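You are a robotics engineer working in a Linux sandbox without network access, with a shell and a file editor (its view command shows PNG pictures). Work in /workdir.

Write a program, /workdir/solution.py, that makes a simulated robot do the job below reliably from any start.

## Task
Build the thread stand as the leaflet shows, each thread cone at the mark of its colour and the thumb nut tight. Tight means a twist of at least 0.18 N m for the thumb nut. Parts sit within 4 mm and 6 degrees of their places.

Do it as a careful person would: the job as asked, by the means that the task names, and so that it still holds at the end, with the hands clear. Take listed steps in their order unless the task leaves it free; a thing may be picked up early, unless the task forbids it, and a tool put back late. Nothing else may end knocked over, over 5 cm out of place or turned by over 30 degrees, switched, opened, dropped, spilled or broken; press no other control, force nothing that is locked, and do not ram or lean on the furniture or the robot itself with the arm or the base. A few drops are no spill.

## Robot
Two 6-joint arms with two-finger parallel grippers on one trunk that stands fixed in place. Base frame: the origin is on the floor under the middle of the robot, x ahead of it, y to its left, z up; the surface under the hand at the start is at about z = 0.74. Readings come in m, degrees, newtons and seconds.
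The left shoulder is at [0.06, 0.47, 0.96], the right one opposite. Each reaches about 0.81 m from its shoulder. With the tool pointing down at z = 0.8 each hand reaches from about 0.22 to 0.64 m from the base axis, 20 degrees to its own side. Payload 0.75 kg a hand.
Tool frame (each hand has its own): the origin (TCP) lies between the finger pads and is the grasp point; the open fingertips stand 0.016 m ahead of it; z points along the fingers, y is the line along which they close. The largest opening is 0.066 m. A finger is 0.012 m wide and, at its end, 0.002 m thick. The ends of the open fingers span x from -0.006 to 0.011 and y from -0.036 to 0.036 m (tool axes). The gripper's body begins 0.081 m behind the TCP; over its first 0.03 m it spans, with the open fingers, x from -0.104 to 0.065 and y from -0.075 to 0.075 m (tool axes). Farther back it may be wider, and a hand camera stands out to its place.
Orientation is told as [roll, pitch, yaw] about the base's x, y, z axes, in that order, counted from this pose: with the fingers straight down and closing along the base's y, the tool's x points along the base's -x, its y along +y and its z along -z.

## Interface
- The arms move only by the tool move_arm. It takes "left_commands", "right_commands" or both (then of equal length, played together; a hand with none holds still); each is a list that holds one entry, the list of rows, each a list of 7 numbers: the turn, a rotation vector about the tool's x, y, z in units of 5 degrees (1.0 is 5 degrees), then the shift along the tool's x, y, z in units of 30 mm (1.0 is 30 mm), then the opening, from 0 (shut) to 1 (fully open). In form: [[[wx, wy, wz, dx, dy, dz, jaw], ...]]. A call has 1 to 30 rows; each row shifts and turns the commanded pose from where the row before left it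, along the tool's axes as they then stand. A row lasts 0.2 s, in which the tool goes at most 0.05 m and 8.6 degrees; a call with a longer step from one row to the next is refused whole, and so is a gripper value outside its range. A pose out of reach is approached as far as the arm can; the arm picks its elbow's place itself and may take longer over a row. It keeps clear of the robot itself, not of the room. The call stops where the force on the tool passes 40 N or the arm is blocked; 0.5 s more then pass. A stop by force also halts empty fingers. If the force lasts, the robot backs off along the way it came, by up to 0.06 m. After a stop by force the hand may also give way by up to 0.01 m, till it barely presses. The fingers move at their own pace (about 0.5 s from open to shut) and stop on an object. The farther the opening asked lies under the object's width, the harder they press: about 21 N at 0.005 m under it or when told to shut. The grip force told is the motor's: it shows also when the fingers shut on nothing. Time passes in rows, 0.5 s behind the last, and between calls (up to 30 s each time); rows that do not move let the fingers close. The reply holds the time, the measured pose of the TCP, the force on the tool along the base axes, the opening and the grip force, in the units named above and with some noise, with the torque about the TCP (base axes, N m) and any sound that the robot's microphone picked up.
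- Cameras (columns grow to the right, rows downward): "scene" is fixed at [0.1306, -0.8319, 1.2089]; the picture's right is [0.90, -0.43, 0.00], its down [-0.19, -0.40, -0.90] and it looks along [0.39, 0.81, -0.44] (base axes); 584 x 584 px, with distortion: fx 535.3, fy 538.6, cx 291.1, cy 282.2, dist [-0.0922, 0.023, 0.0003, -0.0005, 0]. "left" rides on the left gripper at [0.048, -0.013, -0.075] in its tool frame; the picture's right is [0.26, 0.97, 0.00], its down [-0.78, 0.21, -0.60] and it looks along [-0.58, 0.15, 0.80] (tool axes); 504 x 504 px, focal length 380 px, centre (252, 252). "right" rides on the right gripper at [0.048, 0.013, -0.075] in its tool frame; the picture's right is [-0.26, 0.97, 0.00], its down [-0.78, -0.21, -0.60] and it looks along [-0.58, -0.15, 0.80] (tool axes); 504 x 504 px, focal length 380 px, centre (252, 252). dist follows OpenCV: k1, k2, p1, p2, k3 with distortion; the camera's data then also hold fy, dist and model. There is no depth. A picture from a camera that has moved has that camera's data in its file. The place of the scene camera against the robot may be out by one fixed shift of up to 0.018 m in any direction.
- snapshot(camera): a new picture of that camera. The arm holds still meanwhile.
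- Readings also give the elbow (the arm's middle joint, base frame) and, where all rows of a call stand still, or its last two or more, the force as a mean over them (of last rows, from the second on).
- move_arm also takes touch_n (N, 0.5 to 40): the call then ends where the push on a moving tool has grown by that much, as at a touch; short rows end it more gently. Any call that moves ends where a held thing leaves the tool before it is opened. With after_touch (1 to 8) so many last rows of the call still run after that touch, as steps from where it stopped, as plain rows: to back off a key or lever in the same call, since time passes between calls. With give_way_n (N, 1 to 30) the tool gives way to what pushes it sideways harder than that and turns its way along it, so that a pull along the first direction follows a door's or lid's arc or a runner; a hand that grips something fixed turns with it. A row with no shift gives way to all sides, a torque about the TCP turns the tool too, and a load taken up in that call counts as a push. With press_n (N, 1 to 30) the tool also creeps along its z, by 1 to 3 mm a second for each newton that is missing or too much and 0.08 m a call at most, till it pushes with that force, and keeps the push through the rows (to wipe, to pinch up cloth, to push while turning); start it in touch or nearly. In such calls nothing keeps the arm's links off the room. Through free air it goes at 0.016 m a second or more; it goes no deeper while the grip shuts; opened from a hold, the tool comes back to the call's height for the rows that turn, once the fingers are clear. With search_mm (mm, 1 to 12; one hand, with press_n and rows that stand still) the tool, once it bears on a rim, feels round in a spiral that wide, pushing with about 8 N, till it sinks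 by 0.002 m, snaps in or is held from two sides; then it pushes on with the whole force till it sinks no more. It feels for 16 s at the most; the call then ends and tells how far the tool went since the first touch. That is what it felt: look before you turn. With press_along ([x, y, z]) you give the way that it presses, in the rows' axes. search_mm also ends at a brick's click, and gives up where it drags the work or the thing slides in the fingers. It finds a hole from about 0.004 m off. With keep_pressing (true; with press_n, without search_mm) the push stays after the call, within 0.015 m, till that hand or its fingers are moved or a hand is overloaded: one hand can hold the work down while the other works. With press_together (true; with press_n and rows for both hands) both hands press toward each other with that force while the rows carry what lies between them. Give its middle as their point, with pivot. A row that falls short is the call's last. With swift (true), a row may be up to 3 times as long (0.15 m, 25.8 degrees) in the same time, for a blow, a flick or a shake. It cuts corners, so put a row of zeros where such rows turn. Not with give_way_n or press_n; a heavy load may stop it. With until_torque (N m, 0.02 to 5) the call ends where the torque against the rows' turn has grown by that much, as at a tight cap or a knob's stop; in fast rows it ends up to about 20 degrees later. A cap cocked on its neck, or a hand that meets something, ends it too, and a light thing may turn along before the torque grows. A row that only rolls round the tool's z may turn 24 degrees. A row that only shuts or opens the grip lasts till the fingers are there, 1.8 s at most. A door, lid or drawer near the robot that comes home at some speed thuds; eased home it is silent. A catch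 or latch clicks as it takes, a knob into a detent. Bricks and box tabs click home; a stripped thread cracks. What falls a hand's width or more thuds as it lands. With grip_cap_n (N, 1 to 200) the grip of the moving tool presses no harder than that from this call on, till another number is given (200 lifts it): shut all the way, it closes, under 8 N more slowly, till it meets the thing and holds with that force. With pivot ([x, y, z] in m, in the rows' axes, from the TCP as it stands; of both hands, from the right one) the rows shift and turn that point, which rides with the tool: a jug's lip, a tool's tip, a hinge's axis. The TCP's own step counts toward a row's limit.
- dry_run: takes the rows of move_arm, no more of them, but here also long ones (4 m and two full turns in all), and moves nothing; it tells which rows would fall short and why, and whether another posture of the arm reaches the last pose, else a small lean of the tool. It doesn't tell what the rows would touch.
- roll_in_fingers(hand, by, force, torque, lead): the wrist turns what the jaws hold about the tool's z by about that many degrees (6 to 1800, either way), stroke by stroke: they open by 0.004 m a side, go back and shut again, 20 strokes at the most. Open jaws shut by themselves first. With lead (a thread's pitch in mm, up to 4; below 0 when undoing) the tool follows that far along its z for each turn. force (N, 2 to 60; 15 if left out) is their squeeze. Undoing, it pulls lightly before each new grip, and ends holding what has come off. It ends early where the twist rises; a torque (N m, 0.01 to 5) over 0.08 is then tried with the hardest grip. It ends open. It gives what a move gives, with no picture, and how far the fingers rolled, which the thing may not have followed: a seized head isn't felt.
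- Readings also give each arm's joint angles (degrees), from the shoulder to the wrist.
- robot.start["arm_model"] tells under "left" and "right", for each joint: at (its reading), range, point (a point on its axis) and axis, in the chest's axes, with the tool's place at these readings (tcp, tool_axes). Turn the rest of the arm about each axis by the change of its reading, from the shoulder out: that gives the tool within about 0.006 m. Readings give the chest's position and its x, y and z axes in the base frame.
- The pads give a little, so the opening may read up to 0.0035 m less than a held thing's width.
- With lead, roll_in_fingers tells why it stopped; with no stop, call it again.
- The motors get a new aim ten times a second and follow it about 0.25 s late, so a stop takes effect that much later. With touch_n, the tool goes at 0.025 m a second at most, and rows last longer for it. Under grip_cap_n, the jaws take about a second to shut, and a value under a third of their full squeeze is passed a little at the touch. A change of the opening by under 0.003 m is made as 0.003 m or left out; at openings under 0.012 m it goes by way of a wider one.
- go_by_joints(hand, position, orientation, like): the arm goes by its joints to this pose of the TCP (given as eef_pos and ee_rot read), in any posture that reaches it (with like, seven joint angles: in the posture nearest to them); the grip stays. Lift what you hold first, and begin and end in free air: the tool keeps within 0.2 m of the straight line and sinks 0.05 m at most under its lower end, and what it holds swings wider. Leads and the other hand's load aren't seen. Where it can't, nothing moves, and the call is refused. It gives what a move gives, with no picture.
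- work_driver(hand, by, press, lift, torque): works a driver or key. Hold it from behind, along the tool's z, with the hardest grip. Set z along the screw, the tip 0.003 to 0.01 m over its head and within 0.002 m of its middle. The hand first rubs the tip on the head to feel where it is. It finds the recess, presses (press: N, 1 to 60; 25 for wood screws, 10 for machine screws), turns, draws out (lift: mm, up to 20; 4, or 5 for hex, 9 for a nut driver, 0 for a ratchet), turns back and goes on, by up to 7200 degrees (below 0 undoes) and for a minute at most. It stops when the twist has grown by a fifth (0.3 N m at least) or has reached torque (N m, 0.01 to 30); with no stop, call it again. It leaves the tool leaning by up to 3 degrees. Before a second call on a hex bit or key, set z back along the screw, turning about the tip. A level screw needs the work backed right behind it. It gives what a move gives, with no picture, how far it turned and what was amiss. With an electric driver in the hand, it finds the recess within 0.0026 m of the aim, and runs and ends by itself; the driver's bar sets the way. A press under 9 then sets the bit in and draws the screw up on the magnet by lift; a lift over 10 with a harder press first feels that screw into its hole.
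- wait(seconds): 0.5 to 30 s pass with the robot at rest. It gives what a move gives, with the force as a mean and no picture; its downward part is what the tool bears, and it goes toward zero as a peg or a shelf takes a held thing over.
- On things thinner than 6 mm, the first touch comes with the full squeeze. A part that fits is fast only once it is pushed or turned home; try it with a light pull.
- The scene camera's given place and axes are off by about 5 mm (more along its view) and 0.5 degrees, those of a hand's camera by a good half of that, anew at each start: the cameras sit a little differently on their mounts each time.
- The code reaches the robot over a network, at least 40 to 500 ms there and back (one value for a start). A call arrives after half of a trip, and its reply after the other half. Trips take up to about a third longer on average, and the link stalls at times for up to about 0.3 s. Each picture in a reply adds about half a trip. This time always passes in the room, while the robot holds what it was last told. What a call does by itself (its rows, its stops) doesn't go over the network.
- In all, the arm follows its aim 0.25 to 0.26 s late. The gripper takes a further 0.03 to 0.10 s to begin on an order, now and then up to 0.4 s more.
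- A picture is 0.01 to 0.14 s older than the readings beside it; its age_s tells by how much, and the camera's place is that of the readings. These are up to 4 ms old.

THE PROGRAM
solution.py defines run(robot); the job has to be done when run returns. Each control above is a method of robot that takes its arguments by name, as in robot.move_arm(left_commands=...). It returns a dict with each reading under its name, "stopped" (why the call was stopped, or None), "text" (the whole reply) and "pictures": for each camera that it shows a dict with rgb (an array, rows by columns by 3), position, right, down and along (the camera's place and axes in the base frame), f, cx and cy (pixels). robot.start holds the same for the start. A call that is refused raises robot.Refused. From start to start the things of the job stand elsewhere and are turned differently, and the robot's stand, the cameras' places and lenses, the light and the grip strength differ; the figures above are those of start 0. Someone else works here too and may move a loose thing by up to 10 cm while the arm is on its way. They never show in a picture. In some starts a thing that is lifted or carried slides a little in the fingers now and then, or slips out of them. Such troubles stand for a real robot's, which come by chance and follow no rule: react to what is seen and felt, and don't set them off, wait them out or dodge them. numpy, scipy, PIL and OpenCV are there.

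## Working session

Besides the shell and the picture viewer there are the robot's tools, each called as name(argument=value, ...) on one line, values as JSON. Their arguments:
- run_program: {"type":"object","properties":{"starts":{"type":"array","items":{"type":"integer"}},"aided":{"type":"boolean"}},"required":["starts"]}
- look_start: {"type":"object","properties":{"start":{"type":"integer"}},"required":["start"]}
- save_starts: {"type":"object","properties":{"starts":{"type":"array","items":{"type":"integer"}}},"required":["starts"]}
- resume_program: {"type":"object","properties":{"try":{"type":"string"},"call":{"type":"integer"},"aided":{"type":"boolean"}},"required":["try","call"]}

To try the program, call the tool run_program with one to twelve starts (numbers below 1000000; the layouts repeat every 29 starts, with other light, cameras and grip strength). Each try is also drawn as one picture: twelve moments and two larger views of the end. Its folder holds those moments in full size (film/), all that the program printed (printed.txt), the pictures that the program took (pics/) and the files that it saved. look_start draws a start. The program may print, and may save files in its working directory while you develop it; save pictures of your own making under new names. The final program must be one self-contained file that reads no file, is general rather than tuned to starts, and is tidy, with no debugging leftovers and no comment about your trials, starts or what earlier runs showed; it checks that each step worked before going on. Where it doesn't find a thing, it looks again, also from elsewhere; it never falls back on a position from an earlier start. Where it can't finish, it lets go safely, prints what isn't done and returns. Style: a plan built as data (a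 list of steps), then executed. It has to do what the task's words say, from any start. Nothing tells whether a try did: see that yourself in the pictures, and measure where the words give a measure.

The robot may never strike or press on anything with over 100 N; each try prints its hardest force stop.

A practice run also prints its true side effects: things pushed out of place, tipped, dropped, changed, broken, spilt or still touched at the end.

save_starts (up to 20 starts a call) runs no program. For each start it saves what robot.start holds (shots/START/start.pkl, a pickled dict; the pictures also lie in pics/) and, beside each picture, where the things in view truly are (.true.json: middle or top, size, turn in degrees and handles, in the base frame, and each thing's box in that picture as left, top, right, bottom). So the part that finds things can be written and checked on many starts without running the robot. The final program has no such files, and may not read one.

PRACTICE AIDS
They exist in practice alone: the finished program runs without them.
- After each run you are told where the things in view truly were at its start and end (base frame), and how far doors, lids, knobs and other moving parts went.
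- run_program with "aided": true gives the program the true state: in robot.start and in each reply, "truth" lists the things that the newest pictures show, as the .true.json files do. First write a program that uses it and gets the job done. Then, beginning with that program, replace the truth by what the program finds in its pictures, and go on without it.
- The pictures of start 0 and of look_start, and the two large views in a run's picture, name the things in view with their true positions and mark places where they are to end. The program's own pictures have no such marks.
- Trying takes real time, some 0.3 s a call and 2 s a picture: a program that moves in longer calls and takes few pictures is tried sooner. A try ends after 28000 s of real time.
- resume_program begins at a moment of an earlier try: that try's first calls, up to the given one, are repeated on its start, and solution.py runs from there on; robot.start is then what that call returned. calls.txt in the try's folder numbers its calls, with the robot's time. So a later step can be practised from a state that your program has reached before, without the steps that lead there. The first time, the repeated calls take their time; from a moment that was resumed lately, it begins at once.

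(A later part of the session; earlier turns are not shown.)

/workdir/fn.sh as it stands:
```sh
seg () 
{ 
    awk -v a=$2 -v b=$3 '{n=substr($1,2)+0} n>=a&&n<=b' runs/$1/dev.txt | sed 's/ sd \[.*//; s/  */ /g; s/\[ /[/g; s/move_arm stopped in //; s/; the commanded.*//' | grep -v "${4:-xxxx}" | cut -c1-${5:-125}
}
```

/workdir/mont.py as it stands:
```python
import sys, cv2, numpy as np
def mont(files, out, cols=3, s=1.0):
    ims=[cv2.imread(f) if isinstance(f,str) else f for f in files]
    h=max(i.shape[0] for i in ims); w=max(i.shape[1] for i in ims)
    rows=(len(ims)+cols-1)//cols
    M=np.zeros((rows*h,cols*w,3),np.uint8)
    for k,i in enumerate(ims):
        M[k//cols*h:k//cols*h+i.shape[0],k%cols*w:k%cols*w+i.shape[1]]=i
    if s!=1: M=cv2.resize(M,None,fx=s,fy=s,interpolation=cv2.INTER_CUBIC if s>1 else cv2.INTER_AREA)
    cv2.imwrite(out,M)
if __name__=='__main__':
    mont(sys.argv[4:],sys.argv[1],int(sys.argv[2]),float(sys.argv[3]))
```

```bash
cd /workdir && cat src/87_fit.py src/25_parts.py
```

```text
class Fitter(Hauler):
    """Fits parts to the stand."""

    HOPS = [(0, 0), (0, 0), (1.5, 0), (-1.5, 0), (0, 1.5), (0, -1.5), (2, 2), (-2, -2), (2, -2), (-2, 2)]
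    PUSH, TIGHT, NUT_CAUGHT = 7.0, 0.18, 7 * MM

    def measure(self, arm):
        """Measures the held part and the stand in one picture."""
        view = arm.look()
        self.watch.fit_held(view, arm)
        if self.watch.fit(view, self.base, 4 * MM) is False and not self.watch.fit(view, self.base, 20 * MM):
            self.base.lost = True
            raise Trouble('the base is not at its place')

    def end_pose(self, arm, seat):
        """The pose that the held part is to end in."""
        pose = self.base.pose @ seat.pose
        if seat.mate:
            mate = self.world.one(seat.mate)
            lean = carry(mate.pose, UP * (seat.entry - mate.seat.z) * MM)
            pose = frame([*lean[:2], pose[2, 3]], rot_z(yaw_of(mate.pose)))
        return self.planner.release_pose(arm, pose, seat.depth + 0.01) @ arm.in_hand

    def waiting_pose(self, arm, seat):
        """The tool's pose over a seat. A pin waits to one side, where its tip shows against the plain base."""
        tool = raised(self.end_pose(arm, seat), seat.depth + 0.015) @ inv(arm.in_hand)
        if arm.held.kind.name == 'pin':
            eye, tip = (tool @ camera_mount(arm.hand))[:3, 3], (tool @ arm.in_hand)[:3, 3]
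            behind = eye + (tip - eye) * (eye[2] - TABLE - 0.012) / (eye[2] - tip[2])
            plain = carry(self.base.pose, np.array([[seat.x + 5, seat.y + y, 12] for y in (-32, 32)]) * MM)
            for shift in sorted(plain - behind, key=norm):
                q = reachable(arm.hand, frame(shift) @ tool)
                if q is not None and self.world.room(arm.hand, [q], arm.balls())[0] > 2 * MM:
                    return frame(shift) @ tool
        return tool

    def height_over(self, arm, pose):
        return arm.part[2, 3] - pose[2, 3]

    def wiggle(self, arm, pose):
        """Pushes the held part down while its foot circles and it twists a little."""
        here = raised(pose, self.height_over(arm, pose) - MM)
        twist = (3 if arm.held.kind.turns else 10) * DEG
        poses = [nudged(here, np.r_[r * np.cos(a), r * np.sin(a), 0, 0, 0, r / (1.5 * MM) * twist * np.sin(1.5 * a)])
                 for a, r in zip(np.arange(16) * np.pi / 3, np.r_[0, 0, [1.5 * MM] * 12, 0, 0])]
        arm.push(poses, self.PUSH * np.r_[0.4, 0.7, [1] * 13, 0.5])

    def sink(self, arm, pose, start, end):
        """Lowers the held part from one height over its end pose to another, unless it is blocked."""
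        entered = max(start - 0.009, end)
        for height in np.linspace(entered, end, int(np.ceil((entered - end) / 0.016)) + 1):
            arm.line(raised(pose, height - 2.5 * MM) @ inv(arm.in_hand), 3 * MM, free=False)
            for _ in range(2):
                if self.height_over(arm, pose) > height + 3 * MM:
                    self.wiggle(arm, pose)
            if self.height_over(arm, pose) > height + 3 * MM:
                break

    def try_entry(self, arm, seat, pose, end):
        """Lowers the held part onto its mate; tells whether it is then seen to be nearly down."""
        arm.settle(raised(pose, seat.depth + 4 * MM) @ inv(arm.in_hand), arm.in_hand[:3, 3], tries=7)
        self.sink(arm, pose, seat.depth + 4 * MM, end)
        for again in (True, False):
            felt = self.height_over(arm, pose)
            self.watch.fit_held(arm.look(), arm)
            height = self.height_over(arm, pose)
            if norm(gap(pose, arm.part)[:2]) > 7 * MM or arm.part[2, 2] < np.cos(9 * DEG):
                return False
            if height < end + 4 * MM:
                return True
            if again and felt + 2 * MM < height < seat.depth - 3 * MM:
                self.sink(arm, pose, height, end)
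            else:
                return False

    def insert(self, arm, seat, end=0.0):
        """Brings the held part into or onto its mate, down to `end` above its seat."""
        clear = seat.depth + 0.015
        for hop in self.HOPS[:None if arm.held.kind.racked else 4]:
            self.world.go(arm, self.waiting_pose(arm, seat))
            self.measure(arm)
            pose = nudged(self.end_pose(arm, seat), np.r_[np.array(hop) * MM, 0, 0, 0, 0])
            if norm(gap(pose, arm.part)[:2]) > 5 * MM:
                arm.line(raised(pose, clear - 3 * MM) @ inv(arm.in_hand), 8 * MM)
            arm.held.seat = seat
            try:
                if self.try_entry(arm, seat, pose, end):
                    return pose
            except Trouble:
                if not arm.empty:
                    arm.line(raised(arm.pose, max(0, clear - self.height_over(arm, pose))), 4 * MM, free=False)
                raise
            arm.line(raised(arm.pose, clear - self.height_over(arm, pose)), 4 * MM, free=False)
        kind = arm.held.kind
        if not kind.racked:
            self.set_down(arm)
        raise Trouble(f'the {kind.name} does not go in')

    def mount(self, name, boss=0):
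        if name == 'cone':
            name = self.world.marks[boss] + ' cone'
        seat, things = seat_for(name, boss), self.world.all(name)
        things = [thing for thing in things if thing.seat == seat] or [thing for thing in things if not thing.seat]
        if things[0].fitted:
            return
        arm = self.fetch(things, seat)
        thing, pose = arm.held, self.insert(arm, seat)
        arm.push([pose] * 9, self.PUSH * np.array([0.2, 0.4, 0.6, 0.8, 1, 1, 0.6, 0.3, 0]))
        self.let_go(arm, lift_at(thing.kind, seat))
        self.check_seat(thing, [arm.look()])
        if not thing.fitted:
            raise Trouble(f'the {name} does not sit at its place')

    def start_nut(self, nut, seat):
        """Sets the nut on the end of its stud, and keeps the hand there."""
        arm = self.fetch([nut], seat)
        pose = self.insert(arm, seat, self.NUT_CAUGHT)
        self.wiggle(arm, pose)
        nut.pose, nut.held, nut.host, arm.held = raised(pose, self.height_over(arm, pose)), False, self.base, None
        return arm

    def return_to_nut(self, nut):
        way, grip = min(self.planner.grips(nut, nut.pose, 0.025, product(SIDE, [0.0], [0.0])).items(),
                        key=lambda item: item[1].cost)
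        arm = self.arms[way[0]]
        self.watch.look_from(arm, raised(grip.tool, 0.025))
        arm.settle(raised(grip.tool, 0.02), PAD * UP, 2 * MM, 3 * MM, 1.5 * DEG)
        arm.line(raised(grip.tool, 4 * MM), 4 * MM)
        return arm

    def regrip_nut(self, arm, nut):
        """Opens, swings the wrist back, measures the nut and grips it again."""
        arm.grip(opening_for(nut.kind))
        arm.roll(-150 * DEG - arm.aim[5])
        if not self.watch.fit_alone(arm.look(), nut, spread(1.5, 2, 0.5, 0.1)):
            nut.lost, nut.host = True, None
            raise Trouble('the thumb nut is not on its stud')
        tool = frame(carry(nut.pose, UP * (nut.kind.grip * MM + PAD[2] + MM)),
                     rot_z(yaw_of(arm.pose @ frame(R=FINGERS_DOWN))) @ FINGERS_DOWN)
        arm.settle(tool, PAD * UP, 1.0 * MM, 1.0 * MM, 1.2 * DEG, 4)
        arm.in_hand = inv(arm.pose) @ nut.pose
        arm.grip(0)
        if not arm.grips(nut.kind):
            raise Trouble('the fingers missed the thumb nut')

    def tighten(self, arm, running):
        """Turns on in small steps until the twist is ample or the fingers slip; gives the twist."""
        twists = [0.0, 0.0]
        arm.follow([arm.q], free=False)
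        while len(twists) < 14 and sorted(twists)[-2] < 1.6 * self.TIGHT:
            twists.append((arm.roll(7 * DEG) or 0) - running)
        arm.roll(arm.motors[5] - arm.aim[5])
        return sorted(twists)[-2]

    def screw_on(self, name):
        """Runs the nut down stroke by stroke, and tightens it."""
        seat, nut = seat_for(name), self.world.one(name)
        arm = self.return_to_nut(nut) if nut.host else self.start_nut(nut, seat)
        running, twist = [], 0.0
        try:
            for _ in range(24):
                self.regrip_nut(arm, nut)
                height = nut.place[2] - (self.base.pose @ seat.pose)[2, 3]
                if height > self.NUT_CAUGHT - 1.5 * MM:
                    arm.push([arm.part] * 2, [2, 4])
                torque = arm.roll(230 * DEG, until_torque=0.2)
                nut.pose = raised(nut.pose, -0.6 * MM)
                if torque is not None and height > 2 * MM:
                    running.append(torque)
                if height < (4.5 * MM if torque is None else 0.5 * MM):
                    twist = self.tighten(arm, np.median(running or [0.12]))
                    if twist > 1.15 * self.TIGHT:
                        break
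        finally:
            arm.grip(opening_for(nut.kind))
            arm.line(raised(arm.pose, 0.025), 5 * MM, free=False)
            arm.grip(FULL_OPENING)
        self.check_seat(nut, [arm.look()])
        if twist < self.TIGHT or not nut.fitted:
            raise Trouble('the thumb nut is not tight')
        print(f'The thumb nut took a twist of about {twist:.2f} N m.')

# ------------------------------------------------------------------ the parts (mm, z up from the foot)

COLOURS = ('blue', 'orange', 'red', 'green')
BOSSES = [(-12.0, 74.0 * (1.5 - i)) for i in range(4)]
BOSS_TOP, SOCKET, SOCKET_TOP = 31.8, (46.0, 0.0), 56.0
RACK_HOLES = [('pin', 97.5, 5.3), ('pin', 62.5, 5.3), ('pin', 27.5, 5.3), ('pin', -7.5, 5.3),
              ('upper mast', -47.5, 9.65), ('lower mast', -92.5, 12.7)]
RACK_FLOOR, LEAFLET_LEAN = 6.0, 30 * DEG


def base_shape():
    shape = Shape(2.5).block(oblong(135, 299.5, 0), oblong(135, 299.5, 11), 'grey', 'T')
    shape.solids = [box((-0.0675, -0.15, 0), (0.0675, 0.15, 0.007))]      # fingertips may touch its top
    for x, y in BOSSES:
        shape.block(circle(11.95, 12, x, y), circle(11.95, BOSS_TOP, x, y), 'grey')
        shape.mark(circle(6.15, BOSS_TOP, x, y, 16), 'grey', inside=False)
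        shape.mark(circle(4, BOSS_TOP - 1.8, x, y, 16), 'any', sunk=1.8)
        shape.mark(oblong(13.55, 57.7, 12, -55.1, y), 'white', inside=False)
    shape.block(oblong(30, 30, 12, *SOCKET), oblong(30, 30, SOCKET_TOP, *SOCKET), 'grey')
    shape.mark(oblong(19.9, 19.9, SOCKET_TOP, *SOCKET), 'grey', inside=False)
    shape.mark(oblong(15.9, 15.9, SOCKET_TOP - 2, *SOCKET), 'any', sunk=2)
    return shape.mark(oblong(18.2, 290.2, 12, -55), 'white')


def rack_shape():
    shape = Shape(3).block(oblong(44, 235, 0), oblong(44, 235, 30), 'wood', 't')
    for _, y, radius in RACK_HOLES:
        shape.mark(circle(radius, 30, 0, y, 16), 'wood', inside=False)
    return shape


def rack_holes():
    """Each slender part's name and its pose in the rack."""
    return [(name, frame(np.array([0, y, RACK_FLOOR]) * MM)) for name, y, _ in RACK_HOLES]


def leaflet_shape():
    """A leaning board on the y axis, and the prop behind it."""
    board = Shape(6).block(oblong(0.4, 420.4, 0), oblong(0.4, 420.4, 300.3), 'white')
    shape = Shape().add(board, frame(5 * MM * UP, rot_y(LEAFLET_LEAN)))
    shape.solids += [box((x, -0.21, 0), (0.19, 0.21, x / np.tan(LEAFLET_LEAN))) for x in np.arange(0.005, 0.16, 0.029)]
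    return shape


def pin_shape():
    shape = Shape(1.5).block(circle(4, 1, n=16), circle(4, 99, n=16), 'any', 'bsT')
    return shape.mark(circle(3, 100, n=12), 'any')


def plate_shape():
    shape = Shape().block(circle(28, 0.2), circle(28, 8), 'black', 'bsT')
    return shape.mark(circle(25.55, 9), 'grey').mark(circle(7, 9, n=16), 'grey', inside=False)


def holder_shape():
    shape = Shape().block(circle(14.6, 0), circle(13, 29.5), 'white', 'bsT')
    shape.block(circle(13, 29.5), circle(9.1, 38), 'white', 'st')
    return shape.mark(circle(4.6, 38, n=16), 'white', inside=False)


def cone_shape(colour):
    shape = Shape(2.5).block(circle(19, 0), circle(19, 11), 'any', '')
    shape.block(circle(25.9, 11), circle(19.3, 96.8), colour, 'bsT')
    shape.block(circle(12, 100.4), circle(11.7, 110), 'white')
    return shape.mark(circle(8.85, 110), 'white', inside=False)


def lower_mast_shape():
    shape = Shape(1.5).block(oblong(15.5, 15.5, 0), oblong(15.5, 15.5, 95), 'any', 'bs')
    shape.block(oblong(21, 21, 95), oblong(21, 21, 135), 'black')
    return shape.mark(oblong(12, 12, 133.2), 'black', sunk=1.8)


def upper_mast_shape():
    shape = Shape(1.5).block(oblong(11.5, 11.5, 0), oblong(11.5, 11.5, 93), 'any', 'bs')
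    shape.block(oblong(20, 20, 93), oblong(20, 20, 97), 'black')
    shape.block(oblong(11.5, 11.5, 97), oblong(11.5, 11.5, 119), 'any', 'bsT')
    return shape.block(circle(2.9, 119, n=16), circle(2.9, 132.6, n=16), 'any', 'sT')


def guide_shape():
    shape = Shape(2.5).block(oblong(14.1, 244.2, 0, -58), oblong(14.1, 244.2, 9.9, -58), 'white')
    shape.block(oblong(39, 13.8, 0, -31.5), oblong(39, 13.8, 9.9, -31.5), 'white', 'bT')
    shape.block(oblong(24.2, 24.2, 0), oblong(24.2, 24.2, 22), 'white').mark(oblong(12, 12, 22), 'white', False)
    for _, y in BOSSES:
        shape.mark(circle(5.85, 10.1, -58, y, 16), 'white', inside=False)
    return shape


def nut_shape():
    shape = Shape(1.5).block(circle(7, 0), circle(7, 5.5), 'black', '')
    shape.block(circle(15.15, 5.5), circle(15.15, 14), 'black', 'bsT')
    return shape.mark(circle(3.1, 14.7, n=16), 'black', inside=False)


@dataclass
class Kind:
    name: str
    shape: Shape
    paint: str
    level: float             # a height at which it shows this paint
    turns: int = 0           # how many turns about its axis look alike; 0 for a round part
    count: int = 1
    grip: float = 0.0        # the height at which it is gripped
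    width: float = 0.0       # its width there
    racked: bool = False     # whether it comes in the rack
    stands: bool = True      # whether it may be stood on the table
    tilt: float = 28.0       # how far the hand should lean at most while it fits the part

    @property
    def top(self):
        return self.shape.data[:, 2].max()

    @property
    def rests(self):
        """Its poses on a level surface: upright if it stands, and lying along x if it can fall over."""
        rests, profile = [np.eye(4)] * self.stands, self.shape.data[:, [0, 2]]
        if self.top > np.ptp(profile[:, 0]):
            hull = ConvexHull(profile)
            longest = np.argmax(np.ptp(profile[hull.simplices, 1], axis=1) * hull.equations[:, 0])
            _, lean, offset = hull.equations[longest]
            rests.append(frame(-offset * UP, rot_y(np.pi / 2 + np.arcsin(lean))))
        return rests


KINDS = {kind.name: kind for kind in [
    Kind('base', base_shape(), 'grey', 6.5, turns=1),
    Kind('leaflet', leaflet_shape(), 'white', 3, turns=1),
    Kind('rack', rack_shape(), 'wood', 110, turns=1),
    Kind('pin', pin_shape(), 'grey', 98, count=4, grip=54, width=8, racked=True, stands=False),
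    *[Kind(colour + ' cone', cone_shape(colour), colour, 60, grip=82, width=41, tilt=20) for colour in COLOURS],
    Kind('guide arm', guide_shape(), 'white', 9.5, turns=1, grip=21.5, width=24),
    Kind('plate', plate_shape(), 'grey', 7.5, count=4, grip=4, width=56),
    Kind('holder', holder_shape(), 'white', 25, count=4, grip=17, width=27),
    Kind('lower mast', lower_mast_shape(), 'black', 128, turns=4, grip=116, width=21, racked=True),
    Kind('upper mast', upper_mast_shape(), 'black', 96, turns=4, grip=109, width=11.5, racked=True, stands=False),
    Kind('thumb nut', nut_shape(), 'black', 11, grip=12, width=30, tilt=10),
]}
```

```bash
cd /workdir && cat src/65_watch.py
```

```text
class Watch:
    """Finds the things with the hand cameras, and keeps the world up to date."""

    SURVEY = [(0.33, 0.14, 0), (0.25, 0.26, 0), (0.33, 0.42, 0), (0.52, 0.38, 0.08), (0.64, 0.46, 0.03), (0.68, 0.3, 0.03), (0.5, 0.24, 0)]

    def __init__(self, world, arms, calibration):
        self.world, self.arms, self.calibration = world, arms, calibration
        self.rng, self.views = np.random.default_rng(0), []

    def look_at(self, arm, target, distance, steep=68 * DEG, skip=()):
        """A list of one picture of a point, or an empty one if the arm has no sight of it."""
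        pose = next(self.world.viewpoints(arm, target, distance, self.rng, steep, skip), None)
        return [] if pose is None else self.look_from(arm, pose)

    def look_from(self, arm, pose):
        self.use(arm)
        self.world.go(arm, pose)
        return [arm.look()]

    def use(self, arm):
        """Makes room for an arm."""
        for other in self.arms.values():
            if other is not arm:
                self.world.go_home(other)

    def nearer(self, point):
        """The arm to look at a point with: an empty one, on that side if possible."""
        return min(self.arms.values(), key=lambda arm: (bool(arm.held), -point[1] * SIDE[arm.hand]))

    def calibrate(self, arm, pictures):
        """Pictures the base from the poses that tell most about the arm's errors."""
        calibration, world, hand, good = self.calibration, self.world, arm.hand, 0
        self.use(arm)
        for _ in range(pictures + 8):
            if calibration.sightings:
                base = world.one('base').pose
                poses = [pose for y in (-0.06, 0, 0.06) for pose in islice(world.viewpoints(
                    arm, carry(base, [-0.02, y, 0.02]), 0.26, self.rng, self.rng.uniform(35, 85) * DEG,
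                    world.all('base')), 15)]
            else:
                middle = np.array([0.47, 0.07, TABLE]) + self.rng.uniform(-0.03, 0.03, 3)
                poses = list(islice(world.viewpoints(arm, middle, 0.28, self.rng), 1))
            if not poses:
                continue
            world.go(arm, max(poses, key=lambda pose: np.linalg.slogdet(
                calibration.doubt(hand, joints_for(hand, pose)) + 4 * calibration.SCATTER)[1]))
            view = arm.look()
            calibration.add_fingers(view)
            calibration.place(view).screens = world.screens(world.all('base'))
            fit = fit_base(view, base, 55) if calibration.sightings else None
            if fit is None or fit.support < 0.75:
                fit = search_base(view)
            if fit and fit.support > 0.75 and fit.count > 150:
                calibration.add(hand, view.motors, fit)
                if not world.all('base'):
                    world.things.append(Thing(KINDS['base'], fit.pose))
                world.shift(world.one('base'), calibration.base())
                self.views.append(view)
                good += 1
            if good == pictures:
                return
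        raise Trouble(f'the {hand} camera does not find the base')

    def survey(self):
        """Finds the table's edges and everything on it."""
        world, fresh = self.world, []
        for hand, arm in self.arms.items():
            for x, y, z in self.SURVEY:
                fresh += self.look_at(arm, np.array([x, y * SIDE[hand] + 0.03, TABLE + z]), 0.33)
        views = [self.calibration.place(view) for view in self.views] + fresh
        world.table = table_outline(fresh)
        for _ in range(10):
            for kind in KINDS.values():
                while not kind.racked and len(world.all(kind.name)) < kind.count and self.enter(views, kind):
                    pass
            missing = [kind for kind in KINDS.values() if len(world.all(kind.name)) < kind.count]
            if not missing:
                world.known, world.marks, self.views = True, self.read_marks(views), []
                return
            for kind in (missing[0], missing[-1]):
                views += self.look_where_unseen(views, world.table, kind)
        raise Trouble('not found: ' + ', '.join(kind.name for kind in missing))

    def look_where_unseen(self, views, area, kind):
        """One more picture: the one that adds most to what the pictures so far show of an area."""
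        world, rng, screens = self.world, self.rng, self.world.screens()
        grid = cells(*(np.arange(a + 0.008, b, 0.02) for a, b in zip(*area)), TABLE + kind.level * MM)
        grid = grid[clearance(np.c_[grid, np.zeros(len(grid))], world.solids_of(world.things)) > 0.005]
        need = 0.1 ** sum(Camera(view.pose, view.blind, screens).covers(grid) for view in views) * np.ones(len(grid))
        options = []
        empty = [arm for arm in self.arms.values() if not arm.held]
        for target, arm in product(rng.choice(grid, 5, p=need / need.sum()), empty):
            mount = camera_mount(arm.hand)
            blind = finger_mask(mount, FULL_OPENING)
            options += [(Camera(pose @ mount, blind, screens).covers(grid) @ need, arm, pose)
                        for pose in islice(world.viewpoints(arm, target, 0.26, rng, rng.uniform(55, 90) * DEG), 3)]
        return self.look_from(*max(options, key=first)[1:]) if options else []

    def enter(self, views, kind):
        """Adds one more thing of a kind to the world, if the pictures show one."""
        world = self.world
        things = [Thing(kind, np.eye(4))]
        if kind.name == 'rack':
            things += [Thing(KINDS[name], hole, things[0]) for name, hole in rack_holes()]
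        world.things += things
        if not self.spot(views, things[0], world.table):
            del world.things[-len(things):]
        return things[0] in world.things

    def guesses(self, views, thing, area):
        """Poses at which a thing may stand as it should."""
        kind = thing.kind
        if kind.name == 'leaflet':
            return hunches(views, kind, (area[0] + [0.2, 0.3], area[1] - [0.1, 0.3]), 4,
                           yaws=np.arange(-16, 17) * DEG, solids=[box((0, -0.21, -1), (0.012, 0.21, 1))])
        if kind.name == 'base':
            return hunches(views, kind, area, 4, yaws=yaw_of(thing.pose) + np.arange(-30, 31, 2) * DEG)
        if kind.name == 'rack':
            return self.rack_guesses(views, thing, area)
        if kind.racked:
            return [self.world.one('rack').pose @ hole for name, hole in rack_holes() if name == kind.name]
        return hunches(views, kind, area, 5 + 3 * kind.count)

    def rack_guesses(self, views, rack, area):
        """The rack is found by the black top of a mast in it, and turned about that until its edges fit."""
        shape, masts = self.world.shape_of(rack), [t for t in self.world.group(rack) if t.kind.paint == 'black']
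        tops = [(top, inv(mast.pose) @ rack.pose) for mast in masts[::-1]
                for top in hunches(views, mast.kind, area, 4, frame(UP * RACK_FLOOR * MM), [0])]
        for yaws, (top, seat) in product(np.split(np.arange(-60, 300, 3) * DEG, [40]), tops):
            poses = [top @ frame(R=rot_z(yaw)) @ seat for yaw in yaws]
            for view in best_views(views, shape, poses[len(poses) // 2])[:2]:
                yield max((view.sweep(shape, pose, 24, 2) for pose in poses), key=itemgetter(1))[0]

    def mishaps(self, views, kind, area):
        """Poses at which a part may have come to rest after a fall."""
        if kind.racked:
            return fallen_rods(views, kind)
        rests = [raised(rest, height) for rest in kind.rests for height in (0, 0.016)]
        return [pose for rest in rests for pose in hunches(
            views, kind, area, 3, rest, np.arange(24) * 15 * DEG if rest[2, 2] < 0.5 else None)]

    def likeliest(self, views, thing, area):
        """The pose, apart from all other things, at which the pictures best show one like this; and how well."""
        world, group = self.world, self.world.group(thing)
        shape, best = world.shape_of(thing), (0.0, None)
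        others = world.solids_of(other for other in world.things if other not in group
                                 and not (thing.kind.racked and other.kind.name == 'rack'))
        for view in views:
            view.screens = world.screens(group)
        core = np.array([[*solid.pose[:3, 3], solid.half.min() / 2] for solid in shape.solids])

        def free(pose):
            balls = carry_balls(pose, core)
            return clearance(balls, others).min() > 0 and balls[:, 2].min() > TABLE and world.on_table(balls).any()

        for guess in filter(free, self.guesses(views, thing, area)):
            support, pose = confirm(views, shape, guess)
            if 0.35 < support < 0.8:
                support, pose = max((support, pose), confirm(views, shape, pose, 20 * MM), key=first)
            best = max(best, (support * free(pose), pose), key=first)
            if best[0] > 0.76:
                break
        if best[0] < SURE and thing.lost and thing.kind.width:
            views = [unexplained(view, area) for view in views[-5:]]
            for guess in self.mishaps(views, thing.kind, area):
                support, pose = triangulate(views, shape, guess)
                pose = pose if thing.kind.turns else laid(pose[:3, 3], pose[:3, 2])
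                best = max(best, ((support - 0.05) * free(pose), pose), key=first)
        return best

    def spot(self, views, thing, area):
        """Moves a thing to where the pictures show it. A doubtful sighting gets a closer look."""
        support, pose = self.likeliest(views, thing, area)
        if FOUND - 0.07 < support < SURE:
            middle = carry(pose, thing.kind.shape.data[:, :3].mean(0))
            views += self.look_at(self.nearer(middle), middle, 0.24, skip=self.world.group(thing))
            support, pose = self.likeliest(views, thing, area)
        if support > FOUND:
            self.world.shift(thing, pose)
            thing.host = self.world.one('rack') if thing.upright and thing.kind.racked else None
        return support > FOUND

    def read_marks(self, views):
        """The colour of the mark at each boss."""
        base, votes = self.world.one('base').pose, np.zeros((4, 4))
        for view, (i, (_, y)) in product(views, enumerate(BOSSES)):
            view.screens = self.world.screens(self.world.all('base'))
            patch = carry(base, cells(np.array([-58, -55, -52]), y + np.array([-22, -15, 15, 22]), 12) * MM)
            uv = view.project(patch[view.shows(patch)])
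            votes[i] += [sample(view.paint(colour), uv).sum() for colour in COLOURS]
        order = max(permutations(range(4)), key=lambda order: votes[range(4), order].sum())
        return [COLOURS[i] for i in order]

    def fit(self, view, thing, off=8 * MM):
        """Fits a thing on the table, with all that sits in it, near its last place. None if it is out of sight."""
        world = self.world
        view.screens, view.lenience = world.screens(world.group(thing)), 0.45
        shape, guess = world.shape_of(thing), levelled(thing.pose) if thing.upright else thing.pose
        fit = locate(view, shape, guess, off)
        if fit.support > FOUND and fit.count > 14:
            world.shift(thing, fit.pose)
            return True
        return False if view.outline(shape, guess)[4].sum() > 26 else None

    def fit_loose(self, view, shape, guess, cov, poses, shifts):
        """Fits a part near a guess, or else near that one of many poses and shifts which suits much better."""
        fit = Fit(view, shape, guess, cov, reaches=(7, 5, 3, 2, 1.5))
        scores = [view.scan(shape, pose, shifts) * (1 - 0.15 * norm(gap(guess, pose)[3:]) ** 0.5 - 3 * norm(shifts, axis=1))
                  for pose in poses]
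        i, j = np.unravel_index(np.argmax(scores), np.shape(scores))
        other = Fit(view, shape, nudged(poses[i], np.r_[shifts[j], 0, 0, 0]), cov, reaches=(4, 3, 2, 1.5))
        return other if other.support > fit.support + 0.07 else fit

    def fit_alone(self, view, thing, cov, rise=0.0):
        """Fits a part that sits on its mate, up to `rise` higher than thought."""
        view.screens, view.lenience = self.world.screens([thing]), 0.6
        shifts = np.arange(0, rise + MM, MM)[:, None] * UP
        fit = self.fit_loose(view, thing.kind.shape, thing.pose, cov, [thing.pose], shifts)
        if fit.support > FOUND and fit.count > 8:
            thing.pose = fit.pose
        return thing.pose is fit.pose

    def fit_held(self, view, arm):
        """Measures how a part sits between the fingers, where it may have slid or swung."""
        def swung(most, step):
            return [frame(PAD, rot_y(a * DEG)) @ frame(-PAD) @ arm.in_hand for a in range(-most, most + 1, step)]

        own = copy(view)
        own.pose, own.doubt = self.calibration.mount(arm.hand), self.calibration.SCATTER
        own.screens, own.lenience = [], 0.7
        shift = lever(arm.in_hand[:3, 3] - PAD)
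        cov = shift @ np.diag(np.r_[np.array([1.5, 0.3, 2]) * MM, np.array([0.7, 3, 1]) * DEG] ** 2) @ shift.T
        kind, axis = arm.held.kind, arm.in_hand[:3, 2]
        shifts = np.array(list(product(range(-26, 27), range(-6, 7)))) @ [axis, np.cross(axis, [0, 1, 0])] * MM
        fit = self.fit_loose(own, kind.shape, arm.in_hand, cov, swung(26, 2), shifts)
        if fit.support < FOUND + 0.05:
            spins = [frame(R=rot_z(spin)) for spin in np.arange(-44, 45, 4) * DEG] if kind.turns == 4 else []
            poses = swung(90, 3) + [pose @ spin for pose in swung(4, 4) for spin in spins]
            wide = self.fit_loose(own, kind.shape, arm.in_hand, cov, poses, shifts)
            fit = wide if wide.support > fit.support + 0.1 else fit
        if fit.support > FOUND:
            arm.in_hand = fit.pose
        arm.held.pose = arm.part
        return fit.support > FOUND

    def search(self, thing):
        """Looks for a thing that is not at its last place: first around it, then farther off."""
        world, last = self.world, np.r_[thing.place[:2], TABLE]
        world.shift(thing, levelled(thing.pose))
        skip, world.known = world.group(thing), False
        try:
            for span, pictures in ((0.13, 4), (0.3, 6), (1.0, 12)):
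                area = np.maximum(last[:2] - span, world.table[0]), np.minimum(last[:2] + span, world.table[1])
                views = self.look_at(self.nearer(last), last, 0.28, skip=skip)
                for _ in range(pictures):
                    if self.spot(views, thing, area):
                        thing.lost = False
                        return
                    views += self.look_where_unseen(views, area, thing.kind)
        finally:
            world.known = True
        raise Trouble(f'the {thing.kind.name} is not to be found')
```

```bash
cd /workdir && cat dev.py t21.py && . ./fn.sh && seg 031_start13 790 842 "settle\|likeliest" 140
```

```text
import glob,pickle,json,sys,time
for f in sorted(glob.glob('/workdir/src/*.py')): exec(compile(open(f).read(),f,'exec'))
from mont import mont
np.set_printoptions(precision=3,suppress=True,linewidth=200)
def campose(p): 
    U,_,V=np.linalg.svd(np.array([p['right'],p['down'],p['along']]).T); return frame(p['position'],U@V)
def draw(view,items,crop=None,z=2):
    im=cv2.resize(view.rgb[...,::-1].clip(0,255).astype('uint8'),None,fx=z,fy=z,interpolation=cv2.INTER_CUBIC)
    for k,(sh,T) in enumerate(items):
        for u in view.outline(sh,T)[1]:
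            cv2.circle(im,tuple(np.int32(((u+.5)*z-.5)*8)),5,[(0,255,0),(255,0,255),(0,255,255),(255,255,0)][k%4],-1,cv2.LINE_AA,3)
    if crop:
        c=np.int32(view.project(np.array(crop[0]))*z); r=crop[1]*z; c=np.clip(c,r,im.shape[0]-r)
        im=im[c[1]-r:c[1]+r,c[0]-r:c[0]+r]
    return im[::-1,::-1].copy()
def shots(log):
    out=[]
    for t,r in pickle.load(open(log,'rb')):
        if 'left_eef_pos' in r: last=r
        if t.startswith('snap'):
            h=t.split()[1]; out.append((h,last,r['pictures'][h],r.get('truth')))
    return out
def refine(build,g,obs,sig,iters=4,cov=spread(5,5,3,3),reach=2.0,names=None):
    """obs: list of [view,pose]; refines shape parameters g (mm) with prior sig"""
    g=np.array(g,float); g0=g.copy(); sig=np.maximum(np.broadcast_to(sig,g.shape),1e-4); G=[o[1] for o in obs]
    for it in range(iters):
        sh=build(g); D=[]
        for i in range(len(g)):
            for e in (1e-3,-1e-3):
                s2=build(g+e*np.eye(len(g))[i])
                if len(s2.data)==len(sh.data): break
            D.append((s2.data[:,:3]-sh.data[:,:3])/e)
        D=np.array(D); H=np.diag(1/sig**2); b=(g0-g)/sig**2; sup=[]
        for o,gs in zip(obs,G):
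            v=o[0]; f=Fit(v,sh,gs,cov,o[1],(reach+1,reach,1.5)); o[1]=T=f.pose; sup.append(f.support)
            idx=sh.seen_from(carry(inv(T),v.pose[:3,3])); idx=idx[v.shows(carry(T,sh.data[idx,:3]))]
            P,uv,n,pa,w=v.outline(sh,T)
            if len(uv)<8: continue
            off,wo=v.edges(uv,n,pa,reach)
            gr=np.stack([((v.project(P+1e-5*e)-uv)*n).sum(1)/1e-5 for e in np.eye(3)],1)
            J=np.c_[gr,np.cross(P-T[:3,3],gr)]; K=((D[:,idx]@T[:3,:3].T)*gr).sum(2).T
            w=w*wo**2/(1+(off/(reach*.6))**2)**2
            sft=lever(gs[:3,3]-v.pose[:3,3]); pr=inv(cov+sft@v.doubt@sft.T)
            A=inv(J.T@(J*w[:,None])+pr); C=K.T@(J*w[:,None])
            H+=K.T@(K*w[:,None])-C@A@C.T; b+=K.T@(w*off)-C@A@(J.T@(w*off)+pr@gap(T,gs))
        g=g+np.linalg.solve(H,b)
    sd=np.sqrt(np.diag(inv(H)))
    print('support %.2f'%np.mean(sup),' '.join('%s=%.2f(%.2f)'%(n,a,b) for n,a,b in zip(names.split(',') if names else range(99),g,sd)))
    return g
def plot(series,xl,yl,w=440,h=300,title='',line=False):
    im=np.full((h,w,3),255,np.uint8); f=lambda x,y:(int((x-xl[0])/(xl[1]-xl[0])*(w-1)),int((yl[1]-y)/(yl[1]-yl[0])*(h-1)))
    st=10**np.floor(np.log10((yl[1]-yl[0])/2.5)); st*=5 if (yl[1]-yl[0])/st>14 else 1
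    for y in np.arange(np.ceil(yl[0]/st)*st,yl[1],st): cv2.line(im,f(xl[0],y),f(xl[1],y),(215,)*3); cv2.putText(im,'%g'%round(y,3),f(xl[0],y),0,.35,(90,)*3)
    cv2.line(im,f(0,yl[0]),f(0,yl[1]),(215,)*3); cv2.putText(im,title,(40,14),0,.5,(0,0,0))
    for k,(x,y) in enumerate(series):
        c=[(0,0,220),(220,0,0),(0,150,0),(0,150,220),(200,0,200),(0,0,0)][k%6]; P=[f(a,b) for a,b in zip(x,y)]
        for p in P: cv2.circle(im,p,2,c,-1)
        if line: cv2.polylines(im,[np.int32(P)],False,c,1)
    return im
import os
def rundir(run): return sorted(d for d in glob.glob(f'/workdir/runs/{run}*') if '_start' not in run or d.endswith(run))[0]
def load(run):
    dr=rundir(run); f=open(dr+'/views.pkl','rb'); D=pickle.load(f)
    if 'views' in D: return D
    V=[D]
    while True:
        try: V.append(pickle.load(f))
        except Exception: break
    P=sorted([p for p in glob.glob(dr+'/pics/*.png') if not os.path.basename(p).startswith('000')],key=lambda p:int(os.path.basename(p).split('_')[0]))
    for d,p in zip(V,P[-len(V):] if len(P)>len(V)+1 else P): d['file']=p
    E=dr+'/end.pkl' if os.path.exists(dr+'/end.pkl') else max(glob.glob(dr+'/state_*.pkl'),key=os.path.getmtime,default=None)
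    return dict(views=V,cal=E and pickle.load(open(E,'rb'))['cal'])
def view_of(d):
    pic=dict(d['pic'],rgb=cv2.imdecode(d['pic']['rgb'],1)) if 'pic' in d else dict(f=d['f'],cx=252,cy=252,rgb=cv2.imread(d['file'])[...,::-1])
    v=View(pic,d['hand'],d['motors'],finger_mask(d['mount'],d['width'])); v.pose,v.doubt=d['pose'],d['doubt']; v.tag=d['tag']; v.d=d; return v
def tri(obs):
    A=np.zeros((3,3)); b=np.zeros(3)
    for v,uv in obs: r=v.ray(uv); M=np.eye(3)-np.outer(r,r); A+=M; b+=M@v.pose[:3,3]
    p=np.linalg.solve(A,b); return (p-[0,0,TABLE])/MM,round(max(norm(v.project(p)-uv) for v,uv in obs),1)
import copy as copymod
def moved(s,T):
    s=copymod.deepcopy(s); R=T[:3,:3]; s.data[:,:3]=carry(T,s.data[:,:3])
    for i in (3,6,9,12): s.data[:,i:i+3]=s.data[:,i:i+3]@R.T
    s.blocks=[(f@R.T,o+(f@R.T)@T[:3,3]) for f,o in s.blocks]; return s
def fitpart(build,names,g,sig,views,T,psig=(5,5,4,.01,.01,.01),reaches=(5,4,3,2,1.5),crop=70,z=3,mid=.02):
    n=len(g); G=np.r_[g,np.zeros(6)]; U=[MM]*3+[DEG]*3
    b=lambda G:moved(build(G[:n]),nudged(frame(R=T[:3,:3]),G[n:]*U))
    for v in views: v.doubt=spread(.3,.3,.05,.05)
    import io,contextlib
    for r in reaches:
        with contextlib.redirect_stdout(io.StringIO()) as o: G=refine(b,G,[[v,frame(T[:3,3])] for v in views],np.r_[np.broadcast_to(sig,n),psig],2,spread(.01,.01,.001,.001),r,names+',x,y,z,lx,ly,yaw')
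    print(o.getvalue(),end=''); P=nudged(T,G[n:]*U)
    return [draw(v,[(build(G[:n]),P)],(carry(P,[0,0,mid]),crop),z) for v in views]
def load_views(run):
    D=load(run); cal=Calibration(); cal.__dict__.update(D['cal'])
    for d in D['views']: d['pose']=cal.camera(d['hand'],d['motors'])[0]; d['doubt']=cal.doubt(d['hand'],d['motors']); d['mount']=cal.mount(d['hand'])
    return D,cal,[view_of(d) for d in D['views']]
def world_of(d):
    w=World(); w.things=[Thing(KINDS[r[0]],r[1],None,r[4] and Seat(*r[4]) if len(r)>4 else None,r[3]) for r in d['things']]
    for t,r in zip(w.things,d['things']): t.host=w.things[r[2]] if r[2]>=0 else None
    for t in w.things:
        if t.held: t.pose=d['tool']@d['in_hand']
    return w
def show(run,idx=None,z=1,cols=4,s=1,over=True,out='v/a.png'):
    D=load(run); ims=[]
    for i in (range(len(D['views'])) if idx is None else idx):
        d=D['views'][i]; v=view_of(d); w=world_of(d); items=[]
        if over:
            items=[(w.shape_of(t),t.pose) for t in w.things if t.host is None and t.kind.name!='leaflet']
        im=draw(v,items,z=z); cv2.putText(im,'%d %s'%(i,d['tag']),(5,15),0,.5,(255,255,255)); ims.append(im)
    mont(ims,out,cols,s)
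def crops(items,r=70,z=3,cols=4,s=1,out='v/a.png',both=True):
    """items: (run, view index); crops around the held part's middle"""
    ims=[]
    for run,i in items:
        d=load(run)['views'][i]; v=view_of(d); w=world_of(d); h=[t for t in w.things if t.held][0]
        c=(carry(h.pose,UP*h.kind.top*.25),r)
        ims.append(draw(v,[(h.kind.shape,h.pose)],c,z)); cv2.putText(ims[-1],'%s %d'%(run,i),(5,15),0,.5,(255,255,255))
        if both: ims.append(draw(v,[],c,z))
    mont(ims,out,cols,s)
from dev import *
class R: start=pickle.load(open('shots/0/start.pkl','rb'))
def worker(run,name):
    S=pickle.load(open(rundir(run)+f'/state_{name}.pkl','rb')); k=Worker(R); w=k.world
    k.calibration.__dict__.update(S['cal']); w.table,w.known=S['table'],S['known']
    w.things[:]=[Thing(KINDS[r[0]],r[1],None,r[4] and Seat(*r[4]) if len(r)>4 else None,r[3],False,r[6] if len(r)>6 else bool(r[4])) for r in S['things']]; w.marks=S.get('marks',COLOURS)
    for t,r in zip(w.things,S['things']): t.host=w.things[r[2]] if r[2]>=0 else None
    for h,a in k.arms.items(): a.aim,a.bias,a.jaw,i,a.in_hand,a.motors,a.width=S['arms'][h]; a.held=w.things[i] if i>=0 else None
    return k
if __name__=='__main__':
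  for run in ('014_start0','014_start20'):
    k=worker(run,'survey'); t0=time.time(); H=k; legs=H.legs(); G=[H.grips_on_base(w) for w in legs]
    for way,g in zip(legs,G): print(len(way),way[0][:2,3],way[-1][:2,3],{h:np.degrees([np.arccos(-T[2,2]),np.arctan2(-T[1,0],-T[0,0])]) for h,T in g.items()},time.time()-t0)
    def pick(thing,how,tool): print(' park',thing.kind.name,thing.place,how[0],np.degrees(how[1:])); return thing
    def put(thing,spot): print('   to',spot[:2,3],yaw_of(spot)/DEG,time.time()-t0); thing.pose=spot
    k.pick,k.put_down=pick,put; H.clear_way(legs,G)
[793] line short [-0.3 0.9 0.3 0.4 0.2 -0.1] F [10.9 -15.8 1.4]
[794] line short [-0.9 0. 0. 0.3 0.1 -0.3] F [0.2 -0.5 0.1]
[795] line short [-1. -0.2 -3.8 0.5 0.3 -0.5] F [3.8 -4. 2.8]
[796] held v144 True sup 0.86 n 154 [0.1 -0. -0.1] [-0.1 -0. 0. ] 
[796] inserted at 1.4
[799] line short [0.3 -0.1 -3.9 0.3 0.3 0. ] F [-10.8 11.8 -5.2]
[801] fit base v145 True sup 0.83 n 48 [-1.8 -0.2 -0.1 -0.4 0.1 0.8]
[801] alone guide arm v145 True sup 0.92 n 114 [-0.5 -1.5 -0.1 0.4 -0.6 -0.8]
[801] state s23 t=1590 real=1518 cpu=157 mb=414
[801] STEP 23 thumb nut
[801] pick thumb nut right tilt 10 side 0 [628.9 -472.5 739.9] q [-0.3 50.6 68.1 0.1 51.4 -0.3]
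[804] fit thumb nut v146 True sup 0.81 n 68 [-0.1 0.2 0.6 -0. -0. -1.3]
[807] line short [-1.2 0.4 -1.4 -0.1 0.2 0.1] F [1.2 -0.4 3.4]
[810] line short [2.9 0.1 7.1 0.1 -0.9 -0.2] F [1.6 0.5 -5.2]
[810] width 28.3 in hand [4. -0. 24.]
[812] held v147 True sup 0.79 n 48 [-0.1 0. -0.8] [-0.1 -2.5 0. ] 
[812] fit base v147 True sup 0.59 n 222 [0.9 -1.2 0.5 -0.3 -0.4 -0.4]
[820] line short [0. 1.1 0.1 0. -0.1 0.1] F [1.6 4.4 8.2]
[821] line short [-0.4 0.7 -1.9 -0.1 0. 0.2] F [5. 4.6 10.2]
[822] held v148 True sup 0.69 n 41 [0.3 0. -0.3] [0. -2.3 -0. ] 
[822] inserted at 6.3
[823] wiggle 6.3 -> 5.2
[826] alone thumb nut v149 True sup 0.68 n 52 [0.9 1. 2. -0. 0. 0. ]
[833] roll 230 0.14
[836] alone thumb nut v150 False sup 0.31 n 18 [-0.6 -0.3 -0.2 0. -0. -0. ]
[838] line short [-1.5 1.2 10.7 0.7 -0.4 0.2] F [-3.8 -3.6 -6.3]
[839] PRINT thumb nut: the thumb nut is not on its stud
[839] search thumb nut [412.9 -77.6 973.4]
```

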